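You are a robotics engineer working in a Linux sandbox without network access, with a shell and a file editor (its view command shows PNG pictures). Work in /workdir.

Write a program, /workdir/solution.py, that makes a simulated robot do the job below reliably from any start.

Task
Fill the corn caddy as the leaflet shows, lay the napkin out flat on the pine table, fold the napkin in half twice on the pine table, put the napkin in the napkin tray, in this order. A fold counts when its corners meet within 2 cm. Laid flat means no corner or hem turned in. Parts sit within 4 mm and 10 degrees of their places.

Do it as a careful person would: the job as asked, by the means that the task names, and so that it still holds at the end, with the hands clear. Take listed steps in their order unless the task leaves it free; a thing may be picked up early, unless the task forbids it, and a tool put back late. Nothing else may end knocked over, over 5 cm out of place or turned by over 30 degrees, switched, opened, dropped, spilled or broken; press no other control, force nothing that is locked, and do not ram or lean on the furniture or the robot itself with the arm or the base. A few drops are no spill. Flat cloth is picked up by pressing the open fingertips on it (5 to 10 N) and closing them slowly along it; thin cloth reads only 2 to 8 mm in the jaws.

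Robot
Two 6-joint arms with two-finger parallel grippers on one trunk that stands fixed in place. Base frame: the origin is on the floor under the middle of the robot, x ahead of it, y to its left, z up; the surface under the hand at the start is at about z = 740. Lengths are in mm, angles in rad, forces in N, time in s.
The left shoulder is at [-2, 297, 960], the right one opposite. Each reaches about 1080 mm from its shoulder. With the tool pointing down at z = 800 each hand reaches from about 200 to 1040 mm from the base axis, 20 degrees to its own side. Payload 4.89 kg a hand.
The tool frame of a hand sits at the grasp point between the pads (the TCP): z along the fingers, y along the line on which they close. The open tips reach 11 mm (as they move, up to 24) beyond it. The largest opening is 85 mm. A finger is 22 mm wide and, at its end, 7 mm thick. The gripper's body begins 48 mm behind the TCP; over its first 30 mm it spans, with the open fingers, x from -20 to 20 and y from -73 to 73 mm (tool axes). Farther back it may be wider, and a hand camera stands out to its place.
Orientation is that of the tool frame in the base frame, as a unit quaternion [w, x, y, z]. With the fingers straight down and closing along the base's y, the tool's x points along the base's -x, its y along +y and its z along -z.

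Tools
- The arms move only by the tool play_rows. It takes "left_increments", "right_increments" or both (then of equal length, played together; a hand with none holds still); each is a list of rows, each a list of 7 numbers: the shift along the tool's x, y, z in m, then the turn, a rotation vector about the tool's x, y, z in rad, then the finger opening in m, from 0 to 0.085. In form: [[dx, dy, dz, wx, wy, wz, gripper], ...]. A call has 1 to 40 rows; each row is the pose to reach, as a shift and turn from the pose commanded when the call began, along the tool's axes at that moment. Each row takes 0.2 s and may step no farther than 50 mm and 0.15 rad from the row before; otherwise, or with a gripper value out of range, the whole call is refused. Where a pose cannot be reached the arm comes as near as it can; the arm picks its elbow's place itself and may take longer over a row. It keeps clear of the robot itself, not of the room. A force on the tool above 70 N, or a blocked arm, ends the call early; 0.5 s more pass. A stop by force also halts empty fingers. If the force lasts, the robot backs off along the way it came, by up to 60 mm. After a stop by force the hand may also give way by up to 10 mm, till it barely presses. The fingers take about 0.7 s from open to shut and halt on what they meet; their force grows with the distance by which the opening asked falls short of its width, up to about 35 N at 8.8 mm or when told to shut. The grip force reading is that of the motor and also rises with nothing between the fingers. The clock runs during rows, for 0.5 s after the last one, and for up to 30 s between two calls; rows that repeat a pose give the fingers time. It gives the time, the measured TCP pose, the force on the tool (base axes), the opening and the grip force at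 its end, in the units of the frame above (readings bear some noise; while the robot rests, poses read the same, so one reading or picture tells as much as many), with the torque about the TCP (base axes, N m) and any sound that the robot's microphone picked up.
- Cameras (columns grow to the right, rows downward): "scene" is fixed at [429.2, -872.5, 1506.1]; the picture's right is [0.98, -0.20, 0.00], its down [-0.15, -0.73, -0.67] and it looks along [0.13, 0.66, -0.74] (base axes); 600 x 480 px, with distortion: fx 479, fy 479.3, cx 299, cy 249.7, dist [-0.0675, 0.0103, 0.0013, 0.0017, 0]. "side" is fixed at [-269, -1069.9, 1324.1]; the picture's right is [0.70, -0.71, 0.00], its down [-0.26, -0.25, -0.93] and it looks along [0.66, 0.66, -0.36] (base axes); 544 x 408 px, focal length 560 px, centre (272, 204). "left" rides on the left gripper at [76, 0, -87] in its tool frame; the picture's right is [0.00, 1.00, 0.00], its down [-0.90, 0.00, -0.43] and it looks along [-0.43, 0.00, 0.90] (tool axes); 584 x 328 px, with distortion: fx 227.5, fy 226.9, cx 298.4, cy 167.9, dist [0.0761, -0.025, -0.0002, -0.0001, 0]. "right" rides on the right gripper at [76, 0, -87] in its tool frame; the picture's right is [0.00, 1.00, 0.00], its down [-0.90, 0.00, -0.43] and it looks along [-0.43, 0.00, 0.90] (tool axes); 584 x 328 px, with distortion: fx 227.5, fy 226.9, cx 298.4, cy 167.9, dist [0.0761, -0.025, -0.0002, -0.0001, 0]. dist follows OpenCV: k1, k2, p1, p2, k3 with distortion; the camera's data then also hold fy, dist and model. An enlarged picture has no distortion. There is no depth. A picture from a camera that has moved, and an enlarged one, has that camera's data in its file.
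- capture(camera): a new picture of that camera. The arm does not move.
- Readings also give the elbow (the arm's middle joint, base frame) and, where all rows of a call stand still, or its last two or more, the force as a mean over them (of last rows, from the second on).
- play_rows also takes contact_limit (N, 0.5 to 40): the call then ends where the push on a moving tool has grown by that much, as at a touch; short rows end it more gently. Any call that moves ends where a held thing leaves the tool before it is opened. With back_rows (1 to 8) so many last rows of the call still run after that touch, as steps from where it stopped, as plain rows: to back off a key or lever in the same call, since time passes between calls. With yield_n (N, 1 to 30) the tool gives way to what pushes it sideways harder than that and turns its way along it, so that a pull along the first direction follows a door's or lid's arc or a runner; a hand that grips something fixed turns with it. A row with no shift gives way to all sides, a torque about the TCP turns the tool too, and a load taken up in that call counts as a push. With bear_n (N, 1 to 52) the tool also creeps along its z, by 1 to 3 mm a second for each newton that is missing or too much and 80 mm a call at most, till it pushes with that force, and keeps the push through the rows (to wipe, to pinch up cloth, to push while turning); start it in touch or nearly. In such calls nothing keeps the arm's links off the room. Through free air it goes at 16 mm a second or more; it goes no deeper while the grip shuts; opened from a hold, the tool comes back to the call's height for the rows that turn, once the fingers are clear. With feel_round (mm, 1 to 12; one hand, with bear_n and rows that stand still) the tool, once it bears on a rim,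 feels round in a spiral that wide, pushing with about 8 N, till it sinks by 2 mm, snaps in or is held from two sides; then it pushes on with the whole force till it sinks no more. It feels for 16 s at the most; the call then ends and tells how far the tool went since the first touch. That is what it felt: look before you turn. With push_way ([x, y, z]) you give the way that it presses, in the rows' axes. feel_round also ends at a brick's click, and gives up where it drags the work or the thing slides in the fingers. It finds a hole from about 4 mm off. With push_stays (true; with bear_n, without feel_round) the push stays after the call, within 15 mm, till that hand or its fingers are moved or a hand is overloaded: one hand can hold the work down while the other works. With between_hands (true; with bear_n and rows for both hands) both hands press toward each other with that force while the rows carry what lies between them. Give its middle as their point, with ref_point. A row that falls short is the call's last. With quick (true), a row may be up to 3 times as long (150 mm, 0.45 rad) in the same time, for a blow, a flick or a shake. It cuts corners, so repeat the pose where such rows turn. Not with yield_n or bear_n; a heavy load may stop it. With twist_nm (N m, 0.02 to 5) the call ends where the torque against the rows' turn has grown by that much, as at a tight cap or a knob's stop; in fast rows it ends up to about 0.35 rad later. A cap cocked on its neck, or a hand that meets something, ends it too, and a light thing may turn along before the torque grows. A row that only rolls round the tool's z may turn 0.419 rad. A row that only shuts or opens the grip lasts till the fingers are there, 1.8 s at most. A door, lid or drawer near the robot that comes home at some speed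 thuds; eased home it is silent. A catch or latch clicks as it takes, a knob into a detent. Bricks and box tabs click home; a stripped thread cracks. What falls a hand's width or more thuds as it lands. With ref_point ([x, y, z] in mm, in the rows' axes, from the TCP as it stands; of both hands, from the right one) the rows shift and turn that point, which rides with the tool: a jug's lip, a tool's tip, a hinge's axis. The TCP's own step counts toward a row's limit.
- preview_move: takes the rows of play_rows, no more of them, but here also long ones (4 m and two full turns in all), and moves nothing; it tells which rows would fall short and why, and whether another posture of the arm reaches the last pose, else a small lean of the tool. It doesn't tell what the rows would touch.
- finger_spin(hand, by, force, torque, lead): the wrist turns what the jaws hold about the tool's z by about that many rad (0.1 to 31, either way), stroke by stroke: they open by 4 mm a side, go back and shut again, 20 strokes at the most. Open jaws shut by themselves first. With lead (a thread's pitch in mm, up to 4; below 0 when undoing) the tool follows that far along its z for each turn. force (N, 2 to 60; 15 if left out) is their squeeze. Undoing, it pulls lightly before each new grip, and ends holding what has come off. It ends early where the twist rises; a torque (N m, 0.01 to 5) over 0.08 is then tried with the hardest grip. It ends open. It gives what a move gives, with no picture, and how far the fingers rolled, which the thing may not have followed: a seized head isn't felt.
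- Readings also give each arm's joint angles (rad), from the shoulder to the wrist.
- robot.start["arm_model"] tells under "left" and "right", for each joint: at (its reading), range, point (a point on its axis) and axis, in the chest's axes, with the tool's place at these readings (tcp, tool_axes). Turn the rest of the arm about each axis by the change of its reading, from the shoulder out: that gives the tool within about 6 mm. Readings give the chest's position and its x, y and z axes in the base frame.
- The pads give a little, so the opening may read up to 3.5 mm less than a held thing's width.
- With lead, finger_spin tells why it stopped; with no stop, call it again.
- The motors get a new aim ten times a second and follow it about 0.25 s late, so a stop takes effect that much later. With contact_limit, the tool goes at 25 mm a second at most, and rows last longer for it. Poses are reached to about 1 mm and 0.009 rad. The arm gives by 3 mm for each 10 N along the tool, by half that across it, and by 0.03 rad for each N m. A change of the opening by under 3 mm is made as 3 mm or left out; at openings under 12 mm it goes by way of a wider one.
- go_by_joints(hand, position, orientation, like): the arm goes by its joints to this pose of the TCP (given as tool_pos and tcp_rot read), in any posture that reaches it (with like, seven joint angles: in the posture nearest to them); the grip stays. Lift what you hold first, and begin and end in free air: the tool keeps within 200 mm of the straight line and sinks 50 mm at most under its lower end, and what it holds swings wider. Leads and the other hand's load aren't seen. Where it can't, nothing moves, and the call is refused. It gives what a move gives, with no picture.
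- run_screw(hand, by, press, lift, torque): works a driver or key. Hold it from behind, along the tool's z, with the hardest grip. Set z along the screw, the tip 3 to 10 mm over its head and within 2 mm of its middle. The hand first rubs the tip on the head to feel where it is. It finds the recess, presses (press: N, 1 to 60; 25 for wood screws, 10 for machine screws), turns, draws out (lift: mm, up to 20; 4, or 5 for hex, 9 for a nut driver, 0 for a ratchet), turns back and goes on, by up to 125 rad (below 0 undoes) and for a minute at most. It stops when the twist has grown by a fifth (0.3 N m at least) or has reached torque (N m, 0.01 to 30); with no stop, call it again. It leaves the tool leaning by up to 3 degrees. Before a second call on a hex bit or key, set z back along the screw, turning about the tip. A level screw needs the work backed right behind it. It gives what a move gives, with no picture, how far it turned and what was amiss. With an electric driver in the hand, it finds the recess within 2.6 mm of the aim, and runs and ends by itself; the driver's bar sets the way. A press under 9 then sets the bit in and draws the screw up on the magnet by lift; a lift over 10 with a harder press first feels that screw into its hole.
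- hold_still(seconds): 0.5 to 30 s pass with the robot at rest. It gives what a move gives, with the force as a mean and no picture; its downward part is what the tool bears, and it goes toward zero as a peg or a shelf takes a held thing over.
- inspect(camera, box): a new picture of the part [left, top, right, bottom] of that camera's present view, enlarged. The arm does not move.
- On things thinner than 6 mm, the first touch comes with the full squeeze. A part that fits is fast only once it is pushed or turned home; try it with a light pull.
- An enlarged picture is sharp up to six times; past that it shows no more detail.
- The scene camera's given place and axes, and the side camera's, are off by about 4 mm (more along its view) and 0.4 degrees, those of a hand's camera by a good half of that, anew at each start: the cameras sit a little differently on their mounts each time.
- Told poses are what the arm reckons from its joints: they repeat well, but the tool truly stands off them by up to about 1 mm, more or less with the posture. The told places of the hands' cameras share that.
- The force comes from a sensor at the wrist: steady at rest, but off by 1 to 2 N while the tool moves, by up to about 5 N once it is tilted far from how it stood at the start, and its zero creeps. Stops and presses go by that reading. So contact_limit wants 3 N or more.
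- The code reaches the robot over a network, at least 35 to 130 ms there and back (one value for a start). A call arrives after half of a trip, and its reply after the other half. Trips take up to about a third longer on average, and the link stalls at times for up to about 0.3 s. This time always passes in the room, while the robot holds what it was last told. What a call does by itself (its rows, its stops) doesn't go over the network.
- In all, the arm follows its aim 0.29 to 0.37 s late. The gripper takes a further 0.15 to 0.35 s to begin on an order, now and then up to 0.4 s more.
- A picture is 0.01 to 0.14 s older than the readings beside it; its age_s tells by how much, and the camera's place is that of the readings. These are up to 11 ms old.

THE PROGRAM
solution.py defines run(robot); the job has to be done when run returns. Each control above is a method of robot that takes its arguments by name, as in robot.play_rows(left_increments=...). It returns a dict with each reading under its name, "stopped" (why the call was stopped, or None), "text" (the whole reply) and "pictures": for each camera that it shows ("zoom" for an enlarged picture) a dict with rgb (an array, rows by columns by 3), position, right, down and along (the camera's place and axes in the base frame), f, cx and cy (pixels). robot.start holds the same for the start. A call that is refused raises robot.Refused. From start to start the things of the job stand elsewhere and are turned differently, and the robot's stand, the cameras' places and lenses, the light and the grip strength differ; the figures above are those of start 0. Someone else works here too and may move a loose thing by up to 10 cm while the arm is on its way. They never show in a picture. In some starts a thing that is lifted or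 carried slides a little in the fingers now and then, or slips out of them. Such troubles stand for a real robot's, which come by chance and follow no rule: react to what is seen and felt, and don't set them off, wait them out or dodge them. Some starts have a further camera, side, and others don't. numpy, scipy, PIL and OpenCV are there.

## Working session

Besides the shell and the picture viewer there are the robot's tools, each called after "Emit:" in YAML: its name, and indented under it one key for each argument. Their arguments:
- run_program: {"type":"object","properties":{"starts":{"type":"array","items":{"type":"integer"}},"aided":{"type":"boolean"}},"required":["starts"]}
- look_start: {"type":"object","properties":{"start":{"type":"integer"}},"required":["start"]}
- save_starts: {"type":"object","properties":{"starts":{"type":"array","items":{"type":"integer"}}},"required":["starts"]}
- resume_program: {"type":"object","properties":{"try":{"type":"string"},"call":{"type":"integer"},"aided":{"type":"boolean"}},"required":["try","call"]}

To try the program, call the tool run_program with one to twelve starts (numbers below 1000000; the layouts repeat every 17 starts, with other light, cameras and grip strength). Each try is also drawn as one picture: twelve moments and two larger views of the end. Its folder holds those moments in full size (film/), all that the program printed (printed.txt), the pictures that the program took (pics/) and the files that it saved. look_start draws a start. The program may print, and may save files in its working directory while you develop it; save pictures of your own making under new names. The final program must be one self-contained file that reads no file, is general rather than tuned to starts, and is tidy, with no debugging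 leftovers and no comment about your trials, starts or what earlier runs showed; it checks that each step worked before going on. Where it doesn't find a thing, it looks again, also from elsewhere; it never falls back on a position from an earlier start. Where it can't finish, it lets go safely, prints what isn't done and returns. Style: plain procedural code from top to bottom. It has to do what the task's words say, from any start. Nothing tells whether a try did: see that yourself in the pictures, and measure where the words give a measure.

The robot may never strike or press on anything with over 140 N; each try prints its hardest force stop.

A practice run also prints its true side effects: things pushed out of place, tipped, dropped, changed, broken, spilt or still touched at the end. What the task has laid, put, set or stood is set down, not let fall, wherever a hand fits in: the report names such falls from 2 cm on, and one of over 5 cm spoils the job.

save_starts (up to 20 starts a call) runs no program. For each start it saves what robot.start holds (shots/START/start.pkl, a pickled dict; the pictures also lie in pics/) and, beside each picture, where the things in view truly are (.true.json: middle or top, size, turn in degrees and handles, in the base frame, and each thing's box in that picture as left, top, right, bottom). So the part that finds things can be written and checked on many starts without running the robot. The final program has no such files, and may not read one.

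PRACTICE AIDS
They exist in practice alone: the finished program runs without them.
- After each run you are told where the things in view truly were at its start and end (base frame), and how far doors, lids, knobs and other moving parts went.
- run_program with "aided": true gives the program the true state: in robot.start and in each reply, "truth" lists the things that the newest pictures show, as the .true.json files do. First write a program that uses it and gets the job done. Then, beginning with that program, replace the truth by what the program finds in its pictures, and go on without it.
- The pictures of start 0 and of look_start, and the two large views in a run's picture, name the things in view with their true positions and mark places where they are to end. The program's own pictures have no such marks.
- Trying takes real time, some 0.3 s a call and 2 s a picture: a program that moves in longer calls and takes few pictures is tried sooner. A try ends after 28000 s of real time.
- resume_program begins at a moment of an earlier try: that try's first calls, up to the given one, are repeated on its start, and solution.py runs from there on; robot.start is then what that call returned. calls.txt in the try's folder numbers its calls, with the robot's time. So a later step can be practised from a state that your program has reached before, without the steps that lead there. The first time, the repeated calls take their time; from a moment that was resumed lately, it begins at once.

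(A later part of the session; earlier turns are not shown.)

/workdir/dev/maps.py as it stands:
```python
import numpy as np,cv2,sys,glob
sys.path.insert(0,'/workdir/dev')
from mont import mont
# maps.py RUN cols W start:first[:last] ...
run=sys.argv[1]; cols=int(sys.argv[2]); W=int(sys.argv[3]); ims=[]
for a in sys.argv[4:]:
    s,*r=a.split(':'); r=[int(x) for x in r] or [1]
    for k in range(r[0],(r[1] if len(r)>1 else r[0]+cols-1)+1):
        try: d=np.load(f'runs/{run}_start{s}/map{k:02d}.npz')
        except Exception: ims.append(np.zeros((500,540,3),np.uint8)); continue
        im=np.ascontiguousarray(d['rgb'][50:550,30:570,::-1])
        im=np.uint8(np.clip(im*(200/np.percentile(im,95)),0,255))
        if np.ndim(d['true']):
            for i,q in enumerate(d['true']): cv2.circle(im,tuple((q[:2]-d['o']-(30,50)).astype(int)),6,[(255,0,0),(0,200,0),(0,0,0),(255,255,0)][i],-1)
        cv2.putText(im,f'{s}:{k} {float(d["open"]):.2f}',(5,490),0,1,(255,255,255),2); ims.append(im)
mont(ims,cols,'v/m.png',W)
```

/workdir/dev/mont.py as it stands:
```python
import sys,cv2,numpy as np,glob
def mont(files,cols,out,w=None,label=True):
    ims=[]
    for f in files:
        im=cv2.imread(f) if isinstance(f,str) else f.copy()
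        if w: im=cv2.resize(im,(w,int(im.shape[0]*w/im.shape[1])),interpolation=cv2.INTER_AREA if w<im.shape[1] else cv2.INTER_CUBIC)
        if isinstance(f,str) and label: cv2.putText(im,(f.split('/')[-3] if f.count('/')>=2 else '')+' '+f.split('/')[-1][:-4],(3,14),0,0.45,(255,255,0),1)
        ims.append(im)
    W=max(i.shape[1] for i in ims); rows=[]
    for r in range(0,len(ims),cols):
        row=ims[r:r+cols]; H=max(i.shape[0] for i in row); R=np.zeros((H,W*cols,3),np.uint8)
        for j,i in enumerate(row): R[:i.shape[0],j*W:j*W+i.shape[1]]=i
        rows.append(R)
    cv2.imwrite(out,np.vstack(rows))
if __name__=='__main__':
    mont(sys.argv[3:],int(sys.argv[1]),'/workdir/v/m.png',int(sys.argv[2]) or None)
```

```bash
cd /workdir; cat src/10_base.py; cat src/70_run.py; cat dev/devtools.py dev/n2.py dev/f1.py; cat build.sh
```

```text
"""Fills the corn caddy, then spreads the napkin, folds it twice and lays it in its tray.

Lengths are in mm and angles in degrees, in the base frame.
"""
import re
import time  #dev

import cv2
import numpy as np
from scipy import ndimage
from scipy.spatial.transform import Rotation

TABLE = 740.0                       # height of the table top
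TIP = 24.0                          # shut fingertips reach this far beyond the TCP
HANDS = ('left', 'right')
ARM_AXIS = {'left': np.array([60.0, 420.0]), 'right': np.array([60.0, -420.0])}
UP = np.array([0.0, 0.0, 1.0])

state = {}                          # the robot, its newest readings and what has been found


# ---------------------------------------------------------------- geometry

def unit(v):
    return np.asarray(v, float) / (np.linalg.norm(v, axis=-1, keepdims=True) + 1e-12)


def dist(a, b):
    return np.linalg.norm(np.subtract(a, b), axis=-1)


def heading(v):
    return np.degrees(np.arctan2(v[1], v[0]))


def towards(angle):
    return np.array([np.cos(np.radians(angle)), np.sin(np.radians(angle))])


def left_of(u):
    return np.stack([-u[..., 1], u[..., 0]], -1)


def wrap(angle, period=360):
    return (angle + period / 2) % period - period / 2


def at_height(p, z):
    return np.array([p[0], p[1], z], float)


def turned(axis, angle):
    return Rotation.from_rotvec(unit(axis) * np.radians(angle)).as_matrix()


def down(yaw, tilt=0):
    """The tool pointing down with its camera on the side opposite `yaw`; `tilt` swings the fingers towards `yaw`."""
    return turned(UP, yaw) @ np.diag([-1.0, 1.0, -1.0]) @ turned([0, 1, 0], -tilt)


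# ---------------------------------------------------------------- moving

def act(name, **args):
    reply = getattr(state['robot'], name)(**args)
    if 'left_tool_pos' in reply:
        state['now'] = reply
    if 'truth' in reply: state['truth'] = reply['truth']  #dev
    if reply.get('stopped'): log('stopped', name, reply['stopped'][:230])  #dev
    return reply


def pose(hand):
    w, x, y, z = state['now'][hand + '_tcp_rot']
    return np.array(state['now'][hand + '_tool_pos'], float), Rotation.from_quat([x, y, z, w]).as_matrix()


def width(hand):
    return state['now'][hand + '_width']


def track_of(legs, step, turn):
    """Cuts legs into rows. A leg maps a hand to (place, axes, opening), None for unchanged; 'rows' is its least length."""
    hands = [h for h in HANDS if any(h in leg for leg in legs)]
    last = {h: (*pose(h), state['opening'][h]) for h in hands}
    track = []
    for leg in legs:
        goal, spin, rows = {}, {}, leg.get('rows', 1)
        for h in hands:
            asked = (*leg.get(h, ()), None, None, None)
            goal[h] = [old if new is None else np.array(new, float) for old, new in zip(last[h], asked)]
            spin[h] = Rotation.from_matrix(last[h][1].T @ goal[h][1]).as_rotvec()
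            rows = max(rows, int(np.ceil(max(dist(goal[h][0], last[h][0]) / step, np.linalg.norm(spin[h]) / turn))))
        for f in np.arange(1, rows + 1) / rows:
            track.append({h: (last[h][0] + (goal[h][0] - last[h][0]) * f,
                              last[h][1] @ Rotation.from_rotvec(spin[h] * f).as_matrix(),
                              last[h][2] + (goal[h][2] - last[h][2]) * f) for h in hands})
        last = goal
    return track


def increments(track):
    rows = {}
    for h in track[0]:
        p, R = pose(h)
        rows[h + '_increments'] = [[*(R.T @ (row[h][0] - p) / 1000).tolist(),
                                    *Rotation.from_matrix(R.T @ row[h][1]).as_rotvec().tolist(),
                                    float(np.clip(row[h][2], 0, 85)) / 1000] for row in track]
    return rows


def glide(legs, step=45, turn=0.135, carrying=False, **options):
    """Plays the legs and tells whether they ran to their end, passing over a few rows that are out of reach.

    Only a hand that is carrying stops for a lost hold.
    """
    track, missed = track_of(legs, step, turn), 0
    while track:
        far = any(dist(track[0][h][0], pose(h)[0]) > 1.08 * step or
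                  Rotation.from_matrix(pose(h)[1].T @ track[0][h][1]).magnitude() > 1.08 * turn for h in track[0])
        if far:
            track = track_of([track[0]], step, turn) + track[1:]
        part = track[:40]
        reply = act('play_rows', **increments(part), **options)
        stopped, short = reply['stopped'], re.search(r'out of reach.*', reply['text'])
        if short: log('FELL', info(), short.group()[42:190])  #dev
        row = re.search(r'row (\d+)', stopped or (short.group() if short else ''))
        done = min(int(row.group(1)), len(part)) if row else len(part)
        for h, (_, _, opening) in part[done - 1].items():
            state['opening'][h] = float(opening)
        missed += bool(short)
        if missed > 4 or stopped and (carrying or 'left the tool' not in stopped):
            return False
        track = track[done - bool(stopped and done > 1):]
    return True


def playable(legs):
    reply = act('preview_move', **increments(track_of(legs, 4000, 7)))
    return not any(reply.get(hand + ' hand would fall short') for hand in HANDS)


def hurry(legs, **options):
    return glide(legs, step=100, turn=0.3, quick=True, **options)


# ---------------------------------------------------------------- pictures

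def capture(camera):
    return act('capture', camera=camera)['pictures'][camera]


def enlarge(camera, box):
    return act('inspect', camera=camera, box=[int(round(b)) for b in box])['pictures']['zoom']


def lens(pic):
    K = np.array([[pic['f'], 0, pic['cx']], [0, pic.get('fy', pic['f']), pic['cy']], [0, 0, 1.0]])
    return K, np.array(pic.get('dist', [0.0] * 5), float), np.array([pic['right'], pic['down'], pic['along']], float)


def project(pic, points):
    K, d, axes = lens(pic)
    c = (np.asarray(points, float) - pic['position']) @ axes.T
    z = np.maximum(c[..., 2], 1e-3)
    x, y = c[..., 0] / z, c[..., 1] / z
    r2 = np.minimum(x * x + y * y, 3.0)
    k = 1 + d[0] * r2 + d[1] * r2 * r2
    u = x * k + 2 * d[2] * x * y + d[3] * (r2 + 2 * x * x)
    v = y * k + d[2] * (r2 + 2 * y * y) + 2 * d[3] * x * y
    return np.stack([K[0, 0] * u + K[0, 2], K[1, 1] * v + K[1, 2]], -1)


def top_map(pic, centre, half=300, z=TABLE + 2):
    """The picture redrawn from straight above at 1 mm a pixel, where it has data, and the place of its first pixel."""
    g = np.arange(-half, half, dtype=float)
    X, Y = np.meshgrid(centre[0] + g, centre[1] + g)
    px = project(pic, np.dstack([X, Y, np.full_like(X, z)])).astype(np.float32)
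    h, w = pic['rgb'].shape[:2]
    seen = (px[..., 0] > 0) & (px[..., 0] < w - 1) & (px[..., 1] > 0) & (px[..., 1] < h - 1)
    return cv2.remap(pic['rgb'], px[..., 0], px[..., 1], cv2.INTER_LINEAR), seen, np.array(centre[:2], float) - half


def disc(r):
    return cv2.getStructuringElement(cv2.MORPH_ELLIPSE, (2 * r + 1, 2 * r + 1))


def smooth(img, sigma):
    return cv2.GaussianBlur(np.float32(img), (0, 0), sigma)


def grow(mask, r):
    return cv2.distanceTransform(np.uint8(~(mask > 0)), cv2.DIST_L2, 5) <= r


def local_mean(img, where, sigma):
    if not where.any():
        return np.zeros_like(img)
    return (smooth(img * where, sigma) + 1e-3 * img[where].mean()) / (smooth(where, sigma) + 1e-3)


def sample(img, points):
    p = np.round(points).astype(int)
    return img[np.clip(p[..., 1], 0, img.shape[0] - 1), np.clip(p[..., 0], 0, img.shape[1] - 1)]


# ---------------------------------------------------------------- the job

def park_left():
    hurry([{'left': (at_height(pose('left')[0], 1080),)}, {'left': ((420, 430, 1080), down(-20), 85)}])


def empty_seats():
    return 'the caddy lacks: ' + ', '.join(SEATS[k][0] for k in range(len(SEATS)) if k not in state['seated'])


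def do_job():
    """Takes the steps in their order, and gives what is not done."""
    park_left()
    if not any(find_caddy() and calibrate() for attempt in range(4)):
        return 'the caddy was not found, so nothing was begun'
    if not fill_caddy():
        return empty_seats() + '; the napkin was left alone'
    log('CADDY', round(time.time() - state['t0'])); state['caddy_done'] = state['now']['clock']  #dev
    undone = [put_napkin_away()]
    log('RESULT', undone[0])  #dev
    park_left()
    if not (check_seats() or fill_caddy()):
        undone.append(empty_seats())
    return '; '.join(filter(None, undone))


def set_down_and_clear():
    """Lowers each hand that grips something till it touches, opens it, and raises both."""
    for hand in HANDS:
        if 0.6 < width(hand) and state['opening'][hand] < width(hand) - 0.5:
            glide([{hand: (at_height(pose(hand)[0], ON_TABLE),)}], contact_limit=5)
            glide([{hand: (None, None, min(width(hand) + 25, 85)), 'rows': 4}])
    rise(950)


def run(robot):
    state.clear()
    state.update(robot=robot, now=robot.start, seated=[], loose=[], board=[], failed=[], bearing={})
    state['opening'] = {hand: min(width(hand), 85) for hand in HANDS}
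    state['lenses'] = {hand: (robot.start['pictures'][hand], pose(hand)) for hand in HANDS}
    state['mount'] = {hand: np.zeros(6) for hand in HANDS}
    state.update(truth=robot.start.get('truth'), t0=time.time())  #dev
    try:
        undone = do_job()
    except (robot.Refused, ValueError, IndexError, cv2.error) as error:
        import traceback; log('CRASH', traceback.format_exc())  #dev
        undone = f'the job was broken off ({error})'
    set_down_and_clear()
    print('Not done: ' + undone if undone else 'Done: the caddy is filled and the napkin lies folded in its tray.')


import json, os
STARTS={(600,0):0,(555,78):1,(560,-1):2,(560,20):3,(554,83):4,(547,122):5,(558,54):6,(553,91):7,(556,72):8,(640,119):9,(560,8):10,(560,4):11,(561,15):12,(560,-8):13,(643,106):14,(557,60):15,(620,-22):16}
def startno(robot):
    p=robot.start['left_tool_pos']
    return STARTS[min(STARTS,key=lambda k:np.hypot(k[0]-p[0],k[1]-p[1]))]
def log(*a):
    open('log.txt','a').write('%.1f '%state['now']['clock']+' '.join(map(str,a))+'\n')
def info():
    return str([np.round(pose(h)[0]).astype(int).tolist() for h in HANDS]).replace(' ','')+' '+str([width(h) for h in HANDS])
def truth(name):
    return [t for t in state.get('truth') or [] if t['name']==name]
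def gaps():
    n=truth('napkin')
    if not n: return None
    k=np.array(n[0]['own_corners'])
    return [round(float(dist(k[i],k[j]))) for i,j in ((0,1),(2,3),(1,2),(3,0),(0,2),(1,3))]
def layers():
    n=truth('napkin')
    if not n: return ''
    k=np.array(n[0]['own_corners']); g=gaps()
    if max(g)<70: return 'Q%d '%max(g)+str((k-np.r_[k[:,:2].mean(0),740]).round().astype(int).tolist()).replace(' ','')
    for pairs in (((0,1),(2,3)),((1,2),(3,0))):
        if max(dist(k[i],k[j]) for i,j in pairs)<70:
            return 'H '+str([(k[i]-k[j]).round().astype(int).tolist() for i,j in sorted(pairs,key=lambda p:-k[p[0],0])]).replace(' ','')
    return 'z '+str([int(p[2]-740) for p in k]).replace(' ','') if n[0]['lies_open']>.88 else ''
def dev_view(rgb,seen,o,c):
    n=truth('napkin'); state['k']=state.get('k',0)+1; state['true_corners']=np.array(n[0]['own_corners']) if n else None
    np.savez_compressed('map%02d.npz'%state['k'],rgb=rgb,seen=seen,o=o,true=np.array(n[0]['own_corners']) if n else 0,open=n[0]['lies_open'] if n else 0)
    if not c: log('VIEW',state['k'],'none'); return
    fs=top_layer(c,0) if c['share']>.8 else None
    log('VIEW %d=%.2f'%(state['k'],c['share']),'(%.2f)'%n[0]['lies_open'] if n and c['share']>.88 else '','f%d/%d'%flaws(fs) if fs else '',layers(),'real',round(time.time()-state['t0']))
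def dev_tray(t,low):
    q=[x for x in truth('napkin tray') if 'top' in x]
    log('tray',t['p'][:2].round(),'met %.2f'%t['met'],q and (t['p'][:2]-q[0]['top'][:2]).round(1),'lane',state['lane'].round(),'width',round(2*(state['lane'][1]-low)))
def dev_late():
    return time.time()-state['t0']>state.get('limit',1e9)
def begin(robot):
    state.update(robot=robot,now=robot.start,truth=robot.start.get('truth'),t0=time.time())
    state['opening']={h:(lambda w:0 if w<15 else min(w,85))(robot.start[h+'_width']) for h in HANDS}
    if all(h in robot.start['pictures'] for h in HANDS): state['lenses']={h:(robot.start['pictures'][h],pose(h)) for h in HANDS}
    state['mount']={h:np.zeros(6) for h in HANDS}; state['bearing']={}
def shot(tag):
    p=enlarge('left',[150,100,446,270]); cv2.imwrite('s%02d_%s.jpg'%(state['k'],tag),p['rgb'][...,::-1])
def scene_shot(tag):
    m=hands_line()[0]; u=project(state['robot'].start['pictures']['scene'],at_height(m,830))
    p=enlarge('scene',[u[0]-80,u[1]-64,u[0]+80,u[1]+64]); cv2.imwrite('c%02d_%s.jpg'%(state['k'],tag),p['rgb'][...,::-1])
def corner_shots(c,fs):
    import pickle; pic=capture('right'); out=[]
    for q in fs['corners']:
        u=project(pic,at_height(q,741)); u=np.clip(u,(56,32),(527,295)); out.append(enlarge('right',[u[0]-55,u[1]-31,u[0]+55,u[1]+31]))
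    pickle.dump((out,fs['rim'],state['true_corners']),open('corners%02d.pkl'%state['k'],'wb'))
def peek(tag,hand='left'):
    state['n']=state.get('n',0)+1
    p=enlarge(hand,[170,95,426,250]); cv2.imwrite('p%02d_%s.jpg'%(state['n'],tag),p['rgb'][...,::-1]); n=truth('napkin'); log(tag,info(),n and str((np.array(n[0]['own_corners'])-np.r_[hands_line()[0],740]).round().astype(int).tolist()).replace(' ',''),round(time.time()-state['t0']))
def resumed():
    p=pose('right')[0]; state['lane']=p[:2]+(0,52)
    rgb,seen,o=top_map(state['robot'].start['pictures']['zoom'],state['lane']); c=cloth_map(rgb,seen); c['origin']=o
    return c
def tray_view():
    t=state['tray'][0]
    hurry([{'right':(at_height(state['lane']+(0,-200),1000),down(90),85),'left':([t[0],t[1]+52,1050],down(-90),85)},{'left':()}])
    rgb,seen,o=top_map(enlarge('left',[105,0,490,216]),t,z=748.); c=cloth_map(rgb,seen); c and c.update(origin=o); dev_view(rgb,seen,o,c)
def counter(tag):
    for k in range(1000):
        try: os.mkdir('/tmp/%s_%d'%(tag,k)); return k
        except FileExistsError: pass
def scene(robot,no):
    import glob
    begin(robot); state['lenses']={h:(capture(h),pose(h)) for h in HANDS}
    layout(no)
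def layout(no):
    import glob
    t=[json.load(open(f)) for k in (no,no+17,no+34) for f in glob.glob(f'/workdir/shots/{k}/pics/*.true.json')]; t=sum([x if isinstance(x,list) else x.get('things',x) for x in t],[])
    get=lambda n,k:[x for x in t if x['name']==n and k in x][0]
    mk=lambda kind,x,extra=0:thing(kind,at_height(x['centre'],TABLE),turned(UP,x['yaw']+extra))
    state['edge']=get('pine table','top')['top'][0]-395
    state['tray']=mk('tray',get('napkin tray','centre')); state['tray']['R']=turned(UP,wrap(get('napkin tray','centre')['yaw'],90))
    state['caddy']=mk('caddy',get('corn caddy','centre')); state['board']=[mk('board',get('seasoning board','centre'))]
    low=max(b['p'][1]+np.abs(b['R'][1])@footprint(b) for b in (state['caddy'],*state['board'])); tray=state['tray']
    state['lane']=np.array([state['edge']+230,(low+tray['p'][1]-np.abs(tray['R'][1])@footprint(tray))/2])
    log('scene',no,state['edge'],state['lane'].round(),tray['p'][:2],round(heading(tray['R'][:,0])))
def rel():
    n=truth('napkin')
    return n and str((np.array(n[0]['own_corners'])-(state['edge'],round(state['lane'][1]),740)).round().astype(int).tolist()).replace(' ','')
import inspect as _i
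def run_preview(robot):
    scene(robot,1); state.update(up=2,most=99); hurry([in_lane(160,1000,320)]); real={h:pose(h) for h in HANDS}; now=dict(state['now'])
    for no in (5,9,10,11,13,14,16,4,1,15):
        state['now']=now
        try: layout(no)
        except IndexError: log('scene',no,'unknown'); continue
        one(robot,real)
def one(robot,real):
    global look_at_napkin, find_tray, peek
    lane=state['lane'].copy()
    class V:
        def __init__(s): s.now=dict(state['now'])
        def ask(s,a,keep):
            rows={}
            for h in HANDS:
                p,R=pose(h); r=np.array(a.get(h+'_increments') or [[0]*7]*len(a.get('left_increments') or a['right_increments']))
                r=r[::-1][::keep][::-1]; P,Q=real[h]
                way=[(at_height((P+p)/2,max(p[2],950)),Q),(p,R)]+[(p+R@x[:3]*1000,R@Rotation.from_rotvec(x[3:6]).as_matrix()) for x in r]
                rows[h+'_increments']=[[*(Q.T@(u-P)/1000).tolist(),*Rotation.from_matrix(Q.T@U).as_rotvec().tolist(),0.02] for u,U in way]
                rows[h]=way
            return robot.preview_move(**{k:v for k,v in rows.items() if k not in HANDS}),rows
        def preview_move(s,**a):
            r,rows=s.ask(a,1)
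            for l in r['text'].split('\n'):
                if 'fall short' in l:
                    k=int(re.search(r'\(row (\d+)',l).group(1))-1; h=l.split()[0]; log('   pre',h,rows[h][k][0].round(),l[l.index('(row'):].split('; no')[0].split('; ano')[0])
            return r
        def play_rows(s,**a):
            r,rows=s.ask(a,1 if len(a.get('left_increments') or a['right_increments'])<30 else 2)
            for l in r['text'].split('\n'):
                if 'fall short' in l:
                    k=int(re.search(r'\(row (\d+)',l).group(1))-1; h=l.split()[0]
                    if k>1: log('SHORT',[f.function for f in _i.stack()[3:7] if f.function not in ('glide','hurry','carry')][0],h,rows[h][k][0].round(),l[l.index('(row'):].split('; no')[0].split('; ano')[0])
            n=dict(s.now)
            for h in HANDS:
                p,R=rows[h][-1]; q=Rotation.from_matrix(R).as_quat(); n[h+'_tool_pos']=p; n[h+'_tcp_rot']=[q[3],*q[:3]]
                if a.get(h+'_increments'): n[h+'_width']=max(a[h+'_increments'][-1][6]*1000,2.5)
            n['stopped']=None; n['text']=''; s.now=n; return n
    state['robot']=V()
    src=[3,7,8,9,10]; base='044_start6'; o=np.array([584,-45])
    if not room_to_scoop(): src=[1,2,3,4,5,6,7,8]; base='044_start11'; o=np.array([433,-4])
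    def look_at_napkin(at,back=128,z=0):
        look_down(HANDS[int(at[1] < state['lane'][1] + 150)],at,back)
        if not src: return None
        d=np.load('/workdir/runs/%s/map%02d.npz'%(base,src.pop(0))); c=cloth_map(d['rgb'],d['seen'],not src); c['origin']=d['o']+lane-o; return c
    def find_tray(): state['lane']=lane.copy(); return True
    peek=lambda *a:0
    log('RESULT',put_napkin_away())

def dev_keep(pic): pass
def run(robot):
    begin(robot); no=startno(robot)
    if no==1: return run_preview(robot)
    state.update(seated=list(range(7)),loose=[],board=[],failed=[],limit=1900,most=22)
    hurry([{'left':([420,430,1080],down(-20),85)}])
    any(find_caddy() and calibrate() for k in range(3)); survey()
    log('RESULT',put_napkin_away())
job=run
def run(robot):
    global dev_late
    dev_late=lambda: time.time()-state['t0']>4300
    try: job(robot)
    finally:
        state['kept']=[p for p in state.get('kept',[]) if p['clock']<state.get('caddy_done',1e9)]; dev_save()
#!/bin/bash
# build.sh files... -> solution.py (dev build)
cd /workdir; cat "$@" | grep -v '^ *#real ' > solution.py; python3 -c "import ast;ast.parse(open('solution.py').read())" && date
```

```bash
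cd /workdir; cat dev/t14.py; cat dev/r2b.py dev/r3.py | head -80
```

```text
import sys; sys.path.insert(0,'/workdir/dev')
from fs import *
S=pickle.load(open('/workdir/dev/fs.pkl','rb')); R=[]
for name,folds,f,rc,across,mir,tray in S:
    c=cloth_of(f,tray); t=top_layer(c,folds,rc,across)
    if not t: print(name,'none'); continue
    rim=t['rim']; k=c['true']; L=np.log(smooth(c['rgb'],0.6)+4)
    ends=[(0,1),(-1,-1)] if folds==1 else [(-1,-1)] if mir else [(0,1)]
    for i,d in ends:
        P=rim[0,i]; e1=unit(rim[0,i+3*d]-P); e2=unit((rim[3,-4] if i==0 else rim[1,3])-P)
        s=np.linspace(.25,.8,12)[:,None]; w=np.linspace(-1,1,9)*np.minimum(s-.15,.85-s)*.7
        uv=np.dstack([s+w,s-w])
        at=lambda uv:ndimage.map_coordinates(L[...,0],(P-c['origin']+CHECK*uv@np.array([e1,e2]))[...,::-1].transpose(2,0,1),order=1)
        prof=at(uv).mean(1)
        dip=(np.minimum(np.maximum.accumulate(prof),np.maximum.accumulate(prof[::-1])[::-1])-prof).max()
        col=lambda uv:np.median(sample(L,P-c['origin']+CHECK*uv@np.array([e1,e2])).reshape(-1,3),0)
        ch=lambda x:np.array([x[0]-x[1],x[2]-x[1]])
        o,ref=ch(col(uv[:3])),ch(col(uv[3:9]+2))
        R.append((name[1:].replace('_start',' ')+'HQT'[folds-1+tray],i,round(float(dip),3),round(float(dist(o,ref)/(ref[0]+.2)),2),ref.round(2)))
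for r in sorted(R,key=lambda r:-r[2])[:10]: print(*r)
print()
for r in sorted(R,key=lambda r:-r[3])[:14]: print(*r)
import inspect as _i
def run_preview(robot):
    scene(robot,1); state.update(up=2,most=99); hurry([in_lane(160,1000,320)]); real={h:pose(h) for h in HANDS}; now=dict(state['now'])
    for no in (5,9,10,11,13,14,16,4,1,15,8,7,0):
        state['now']=now
        try: layout(no)
        except IndexError: log('scene',no,'unknown'); continue
        one(robot,real)
def one(robot,real):
    global look_at_napkin, find_tray, peek
    lane=state['lane'].copy()
    class V:
        def __init__(s): s.now=dict(state['now'])
        def ask(s,a,keep):
            rows={}
            for h in HANDS:
                p,R=pose(h); r=np.array(a.get(h+'_increments') or [[0]*7]*len(a.get('left_increments') or a['right_increments']))
                r=r[::-1][::keep][::-1]; P,Q=real[h]
                way=[(at_height((P+p)/2,max(p[2],950)),Q),(p,R)]+[(p+R@x[:3]*1000,R@Rotation.from_rotvec(x[3:6]).as_matrix()) for x in r]
                rows[h+'_increments']=[[*(Q.T@(u-P)/1000).tolist(),*Rotation.from_matrix(Q.T@U).as_rotvec().tolist(),0.02] for u,U in way]
                rows[h]=way
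            return robot.preview_move(**{k:v for k,v in rows.items() if k not in HANDS}),rows
        def preview_move(s,**a):
            r,rows=s.ask(a,1)
            for l in r['text'].split('\n'):
                if 'fall short' in l:
                    k=int(re.search(r'\(row (\d+)',l).group(1))-1; h=l.split()[0]; log('   pre',h,rows[h][k][0].round(),l[l.index('(row'):].split('; no')[0].split('; ano')[0])
            return r
        def play_rows(s,**a):
            r,rows=s.ask(a,1 if len(a.get('left_increments') or a['right_increments'])<30 else 2)
            for l in r['text'].split('\n'):
                if 'fall short' in l:
                    k=int(re.search(r'\(row (\d+)',l).group(1))-1; h=l.split()[0]
                    if k>1: log('SHORT',[f.function for f in _i.stack()[3:7] if f.function not in ('glide','hurry','carry')][0],h,rows[h][k][0].round(),l[l.index('(row'):].split('; no')[0].split('; ano')[0])
            n=dict(s.now)
            for h in HANDS:
                p,R=rows[h][-1]; q=Rotation.from_matrix(R).as_quat(); n[h+'_tool_pos']=p; n[h+'_tcp_rot']=[q[3],*q[:3]]
                if a.get(h+'_increments'): n[h+'_width']=max(a[h+'_increments'][-1][6]*1000,2.5)
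            n['stopped']=None; n['text']=''; s.now=n; return n
    state['robot']=V()
    src=[3,7,8,9,10]; base='044_start6'; o=np.array([584,-45])
    if not room_to_scoop(): src=[1,2,3,4,5,6,7,8]; base='044_start11'; o=np.array([433,-4])
    def look_at_napkin(at,back=128,z=0):
        look_down(HANDS[int(at[1] < state['lane'][1] + 150)],at,back)
        if not src: return None
        d=np.load('/workdir/runs/%s/map%02d.npz'%(base,src.pop(0))); c=cloth_map(d['rgb'],d['seen'],not src); c['origin']=d['o']+lane-o; return c
    def find_tray(): state['lane']=lane.copy(); return True
    peek=lambda *a:0
    y=lane[1]; E=state['edge']
    if room_to_scoop():
        log('scoop',splay_to_scoop(y,317))
        state['bearing']={}
        state['robot'].play_rows(**increments(track_of([scoop(y+5,134,5)[2][0]],4000,7)))
    else: state['robot'].play_rows(**increments(track_of([abreast(lane-(130,0),0,150,770)],4000,7)))
    global take_first_fold, shove_up_fold
    take_first_fold=shove_up_fold=lambda b:True
    src.clear(); into_tray(None,(1,1))

def dev_keep(pic): pass
def run(robot):
    run_preview(robot)
```

```bash
cd /workdir; for s in 35 39 44 47; do echo "== $s"; awk '/CADDY/{f=1} f' runs/053_start$s/log.txt | grep -E 'VIEW|PASS|TURN|FOLD|TRAY|FETCH|LOST|STROKE|RESULT|faces' | sed -E 's/ real [0-9]+//; s/\[\[.*\]\] \[/[/' | cut -c1-110 | tr '\n' ';' | cut -c1-2600; echo; done
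```

```text
== 35
357.8 VIEW 1=0.21   ;357.8 PASS (array([-1. ,  0.2]), False, True);387.1 VIEW 2=0.51   ;387.1 PASS (array([ 0.5, -0.9]), False, False);417.7 VIEW 3=0.54   ;417.7 PASS (array([ 0.9, -0.5]), False, False);448.6 VIEW 4=0.55   ;448.6 PASS (array([0.1, 1. ]), False, False);481.0 VIEW 5=0.67   ;481.0 TURN False;494.6 faces [1.6, 1.6] [[222,-95,13],[245,137,10],[-13,129,32],[12,-103,1]] 1730;505.9 VIEW 6=0.95 (0.95) f7/14 z [5,4,1,1];505.9 STROKE [ 761. -186.] [12. -9.] 14.0;514.0 STROKE [ 434. -105.] [-8.  4.] 30.0;522.7 VIEW 7=0.93 (0.96)  z [2,3,1,1];524.1 VIEW 8=0.97 (0.96) f11/16 z [2,3,1,1];524.1 TURN False;540.0 faces [1.6, 1.6] [[-15,-168,37],[-9,166,27],[333,169,1],[325,-180,1]] 1929;552.9 VIEW 9=0.99 (0.99) f2/7 z [4,1,4,18];552.9 STROKE [ 439. -179.] [-6. -6.] 37.0;561.4 VIEW 10=1.00 (1.00) f1/4 z [4,1,4,16];561.4 FOLD1;587.6 VIEW 11=0.50   H [[1,-1,-1],[-16,14,11]];587.6 FOLD2;595.9 VIEW 12=0.49   H [[2,-1,-1],[-16,13,10]];605.6 faces [2.0, 2.0] [[330,93,1],[327,95,1],[-16,75,37],[-4,68,17]] 2243;614.6 VIEW 13=0.25   Q30 [[4,6,1],[3,8,1],[9,-2,2],[-17,-12,14]];614.6 TRAY;633.2 faces [3.2, 2.9] [[153,-83,1],[154,-82,1],[147,-86,2],[133,-61,13]] 2415;645.9 VIEW 14=0.26   Q18 [[-7,5,11],[-6,1,9],[5,-8,8],[7,1,7]];648.8 VIEW 15 none;651.6 VIEW 16=0.27   Q18 [[-7,5,11],[-6,1,9],[5,-8,8],[7,1,7]];651.6 PASS None;651.6 FETCH left [478. 289.];667.8 LOST [3.2, 85.1];680.2 VIEW 17=0.28   ;680.2 PASS (array([0.6, 0.8]), False, True);712.7 VIEW 18=0.26   ;712.7 PASS (array([ 0.9, -0.3]), False, True);740.6 VIEW 19=0.26   ;740.6 PASS (array([0.7, 0.7]), False, True);773.5 VIEW 20=0.22   ;773.5 PASS (array([-1. , -0.3]), False, True);804.6 VIEW 21=0.28   ;804.6 PASS (array([ 0.8, -0.5]), False, True);836.3 VIEW 22=0.26   ;836.3 PASS (array([ 0.7, -0.7]), False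, True);868.9 VIEW 23=0.27   ;868.9 PASS (array([1. , 0.3]), False, True);896.1 VIEW 24=0.71   ;896.1 TURN False;909.7 faces [1.6, 1.6] [[189,-166,18],[183,125,2],[-15,152,37],[12,-173,11]] 4318;922.9 VIEW 25=0.97 (0.96) f6/11 z [19,2,1,1];922.9 RESULT the napkin is not laid flat, folded or put in its tray;

== 39
307.6 VIEW 1=0.25   ;307.6 PASS (array([-1., -0.]), False, True);336.6 VIEW 2=0.56   ;336.6 PASS (array([ 0.6, -0.8]), False, False);368.8 VIEW 3=0.64   ;368.8 TURN False;382.3 faces [1.6, 1.6] [[-15,-109,35],[205,-126,3],[201,167,1],[-5,144,20]] 1293;395.5 VIEW 4=0.89 (0.89) f31/15 z [2,10,1,1];395.5 TURN False;408.8 faces [1.6, 1.6] [[331,-177,1],[-12,-169,33],[-11,167,30],[329,172,1]] 1436;422.9 VIEW 5=1.00 (1.00) f2/4 z [2,1,1,1];422.9 FOLD1;445.2 VIEW 6=0.50   H [[-2,0,-1],[4,-1,1]];445.2 FOLD2;454.1 VIEW 7=0.50   H [[-2,0,-1],[4,-1,5]];465.0 faces [1.6, 1.6] [[-7,88,23],[324,85,2],[326,84,3],[1,74,12]] 1743;474.0 VIEW 8=0.25   ;475.5 VIEW 9=0.26   ;475.5 PASS (array([-1.,  0.]), False, True);502.8 VIEW 10=0.30   ;502.8 PASS (array([-0., -1.]), False, True);530.4 VIEW 11=0.31   ;530.4 PASS (array([ 0.7, -0.7]), False, True);556.9 VIEW 12=0.38   ;556.9 PASS (array([ 0.6, -0.8]), False, False);582.4 VIEW 13=0.57   ;582.4 TURN False;596.2 faces [1.6, 1.6] [[-6,160,21],[142,120,1],[102,-155,23],[3,-162,27]] 2844;609.9 VIEW 14=0.97 (0.96) f3/9 z [1,1,16,1];609.9 STROKE [ 775. -167.] [ 8. -7.] 36.0;620.0 VIEW 15=0.98 (0.98) f2/8 z [1,1,16,1];620.0 TURN False;633.3 faces [1.6, 1.6] [[327,178,1],[-14,164,33],[-14,-172,34],[326,-169,1]] 3007;646.7 VIEW 16=0.99 (0.99) f2/6 z [1,14,1,9];646.7 FOLD1;671.1 VIEW 17=0.50   H [[-9,6,4],[8,-3,-7]];671.1 FOLD2;679.3 VIEW 18=0.50   H [[-9,6,4],[8,-4,-6]];688.9 faces [2.0, 2.0] [[-11,86,30],[328,88,14],[337,82,10],[-5,84,20]]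 3275;698.3 VIEW 19=0.25   Q26 [[0,4,5],[4,2,5],[10,-6,8],[-14,0,11]];700.0 VIEW 20=0.26   Q26 [[0,4,5],[4,2,5],[10,-6,8],[-14,0,11]];700.0 PASS (array([-1.,  0.]), False, True);724.7 VIEW 21=0.22   ;724.7 PASS (array([ 1. , -0.3]), False, True);756.2 VIEW 22=0.25   ;756.2 PASS (array([ 0.9, -0.5]), False, True);785.0 VIEW 23=0.34   ;785.0 PASS (array([0.6, 0.8]), False, True);813.1 VIEW 24=0.28   ;813.1 PASS (array([ 0.8, -0.6]), False, True);844.4 VIEW 25=0.73   ;844.4 RESULT the napkin is not laid flat, folded or put in its tray;

== 44
436.9 VIEW 1=0.22   ;436.9 PASS (array([ 0.7, -0.8]), False, True);470.6 VIEW 2=0.25   ;470.6 PASS (array([ 1. , -0.3]), False, True);501.7 VIEW 3=0.25   ;501.7 PASS (array([0.9, 0.4]), False, True);532.4 VIEW 4=0.39   ;532.4 PASS (array([ 0.2, -1. ]), False, False);556.6 VIEW 5=0.39   ;556.6 PASS (array([ 0.9, -0.5]), False, False);584.1 LOST [0.0, 1.6];591.0 VIEW 6=0.45   ;593.3 VIEW 7=0.44   ;593.3 PASS (array([0.7, 0.7]), False, False);624.8 VIEW 8=0.69   ;624.8 TURN False;639.1 faces [1.6, 1.6] [[-4,168,24],[219,146,2],[240,-66,6],[-6,-163,26]] 2640;650.5 VIEW 9=0.92 (0.92) f44/6 z [1,10,8,1];650.5 TURN False;664.4 faces [2.0, 1.6] [[282,208,1],[19,159,2],[-15,-174,41],[326,-142,1]] 2756;675.9 VIEW 10=0.91 (0.89) f41/3 z [24,3,1,1];675.9 PASS (array([0.1, 1. ]), True, False);704.3 VIEW 11=0.77   ;704.3 TURN False;719.1 faces [1.6, 1.6] [[-6,170,26],[-5,-173,26],[203,-165,12],[238,176,3]] 3026;730.4 VIEW 12=0.98 (0.98) f7/3 z [1,10,1,11];730.4 FOLD1;753.4 VIEW 13=0.49   H [[7,0,1],[-9,0,-3]];753.4 FOLD2;761.1 VIEW 14=0.48   H [[6,0,1],[-10,0,-4]];763.4 VIEW 15=0.49   H [[6,0,1],[-10,0,-4]];764.8 VIEW 16=0.49   H [[6,0,1],[-10,0,-4]];764.8 PASS (array([0., 1.]), True, False);793.2 VIEW 17=0.44   ;793.2 PASS (array([0.9, 0.3]), True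, False);834.7 VIEW 18=0.53   ;836.9 VIEW 19=0.52   ;836.9 TURN False;852.1 faces [1.6, 2.0] [[-21,-205,-1],[2,-111,15],[204,137,1],[-10,133,32]] 3736;864.8 VIEW 20=0.53   ;864.8 PASS (array([-1.,  0.]), True, False);899.9 VIEW 21=0.81   ;899.9 PASS (array([ 0.1, -1. ]), False, False);931.5 VIEW 22=0.83   ;931.5 PASS (array([0., 1.]), False, False);962.0 VIEW 23=0.64   ;962.0 RESULT the napkin is not laid flat, folded or put in its tray;

== 47
384.0 VIEW 1=0.22   ;384.0 PASS (array([-1. ,  0.2]), False, True);414.9 VIEW 2=0.44   ;414.9 PASS (array([-0.4,  0.9]), False, False);441.4 VIEW 3=0.85   ;441.4 TURN False;458.5 faces [1.5, 1.5] [[327,-174,3],[-5,-172,25],[-6,170,27],[324,170,1]] 1570;469.9 VIEW 4=0.99 (0.99) f2/7 z [1,1,3,12];469.9 STROKE [ 301. -233.] [-5. -7.] 51.0;478.2 VIEW 5=0.99 (0.99) f2/7 z [1,1,3,12];478.2 TURN False;480.1 VIEW 6=0.99 (0.99) f2/7 z [1,1,3,12];480.1 STROKE [ 300. -233.] [-4. -7.] 51.0;488.5 VIEW 7=0.99 (0.99) f2/5 z [1,1,3,12];488.5 FOLD1;512.8 VIEW 8=0.50   H [[0,2,-4],[9,2,12]];512.8 FOLD2;521.0 VIEW 9=0.50   H [[0,2,-3],[8,2,13]];528.9 VIEW 10=0.50   H [[0,2,-3],[7,2,14]];540.3 faces [1.5, 1.5] [[2,82,12],[324,91,1],[324,89,4],[30,85,11]] 2055;549.0 VIEW 11=0.25   ;550.7 VIEW 12=0.26   ;550.7 PASS (array([-1., -0.]), False, True);578.9 VIEW 13=0.33   ;578.9 PASS (array([-0.1, -1. ]), False, False);607.8 VIEW 14=0.82   ;607.8 TURN False;625.5 faces [1.5, 0.0] [[386,-99,6],[282,199,1],[-4,162,24],[62,-164,14]] 2673;625.5 LOST [1.5, 0.0];631.5 VIEW 15=0.90 (0.90) f29/7 z [6,1,5,14];631.5 PASS (array([1. , 0.3]), True, False);678.7 VIEW 16=0.78   ;678.7 TURN False;680.7 VIEW 17=0.78   ;680.7 PASS (array([1. , 0.1]), True, False);699.6 VIEW 18=0.84   ;699.6 TURN False;716.7 faces [1.5, 0.0] [[310,-120,8],[206,192,5],[-5,167,26],[56,-165,12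]] 3166;716.7 LOST [1.5, 0.0];724.0 VIEW 19=0.80   ;724.0 PASS (array([1. , 0.2]), True, False);778.1 VIEW 20=0.77   ;778.1 TURN False;780.0 VIEW 21=0.77   ;780.0 PASS (array([ 1., -0.]), True, False);809.6 VIEW 22=0.83   ;809.6 TURN False;826.7 faces [1.5, 0.0] [[219,-156,6],[209,173,2],[-5,172,26],[-4,-171,18]] 3696;826.7 LOST [1.5, 0.0];833.8 VIEW 23=0.81   ;833.8 PASS (array([-1. , -0.1]), True, False);858.7 VIEW 24=0.61   ;858.7 TURN False;860.6 VIEW 25=0.61   ;860.6 PASS (array([ 1., -0.]), True, False);881.0 VIEW 26=0.85   ;881.0 TURN False;897.9 faces [1.5, 0.0] [[4,-181,2],[-8,168,31],[242,193,16],[245,-147,7]] 4050;897.9 LOST [1.5, 0.0];906.4 VIEW 27=0.85   ;906.4 PASS (array([-1., -0.]), True, False);941.3 VIEW 28=0.68   ;941.3 RESULT the napkin is not laid flat, folded or put in its tray;
```

```bash
cd /workdir; for s in 35 39 44 47 48 41; do echo "== $s"; awk '/CADDY/{f=1} f' runs/053_start$s/log.txt | awk '/VIEW/{split($3,a,"="); last=a[2]; if(show){print " -> " last; show=0}} /PASS/&&/True\)$/{printf "%s %s", $1, last; show=1} show&&/pinch|lifted/{printf " %s %s%s", $2, $(NF-1), $NF}'; done; python3 dev/maps.py 053 7 230 35:16:24 39:20:25 44:1:4 >/dev/null 2>&1
```

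```text
== 35
357.8 0.21 pinch [6.5,3.6] lifted [2.9,2.9] -> 0.51
680.2 0.28 pinch [8.5,4.3] lifted [7.2,2.3] -> 0.26
712.7 0.26 pinch [3.2,2.9] lifted [2.9,2.9] -> 0.26
740.6 0.26 pinch [2.9,3.2] lifted [2.9,3.2] -> 0.22
773.5 0.22 pinch [3.6,3.6] lifted [3.6,3.2] -> 0.28
804.6 0.28 pinch [4.0,3.2] lifted [4.0,2.9] -> 0.26
836.3 0.26 pinch [6.5,6.8] lifted [4.3,2.9] -> 0.27
868.9 0.27 pinch [8.5,7.9] lifted [2.9,2.3] -> 0.71
== 39
307.6 0.25 pinch [4.4,4.0] lifted [2.0,2.4] -> 0.56
475.5 0.26 pinch [4.0,2.8] lifted [3.6,2.8] -> 0.30
502.8 0.30 pinch [3.6,2.8] lifted [2.0,2.4] -> 0.31
530.4 0.31 pinch [1.6,1.6] -> 0.38
700.0 0.26 pinch [4.8,2.4] lifted [4.4,2.4] -> 0.22
724.7 0.22 pinch [5.6,4.4] lifted [5.2,2.4] -> 0.25
756.2 0.25 pinch [4.4,1.6] lifted [2.0,1.6] -> 0.34
785.0 0.34 pinch [2.4,3.2] lifted [2.4,3.2] -> 0.28
813.1 0.28 pinch [4.4,4.0] lifted [2.4,2.0] -> 0.73
== 44
436.9 0.22 pinch [5.9,8.5] lifted [2.3,2.9] -> 0.25
470.6 0.25 pinch [5.2,4.3] lifted [2.0,2.3] -> 0.25
501.7 0.25 pinch [2.9,3.2] lifted [2.3,3.2] -> 0.39
== 47
384.0 0.22 pinch [6.3,2.1] lifted [3.3,2.1] -> 0.44
550.7 0.26 pinch [2.7,2.4] -> 0.33
== 48
323.2 0.22 pinch [6.5,1.6] lifted [2.3,1.6] -> 0.53
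== 41
367.3 0.23 pinch [8.0,3.2] lifted [2.0,2.8] -> 0.32
398.8 0.32 pinch [4.4,4.4] lifted [2.0,2.4] -> 0.47
```

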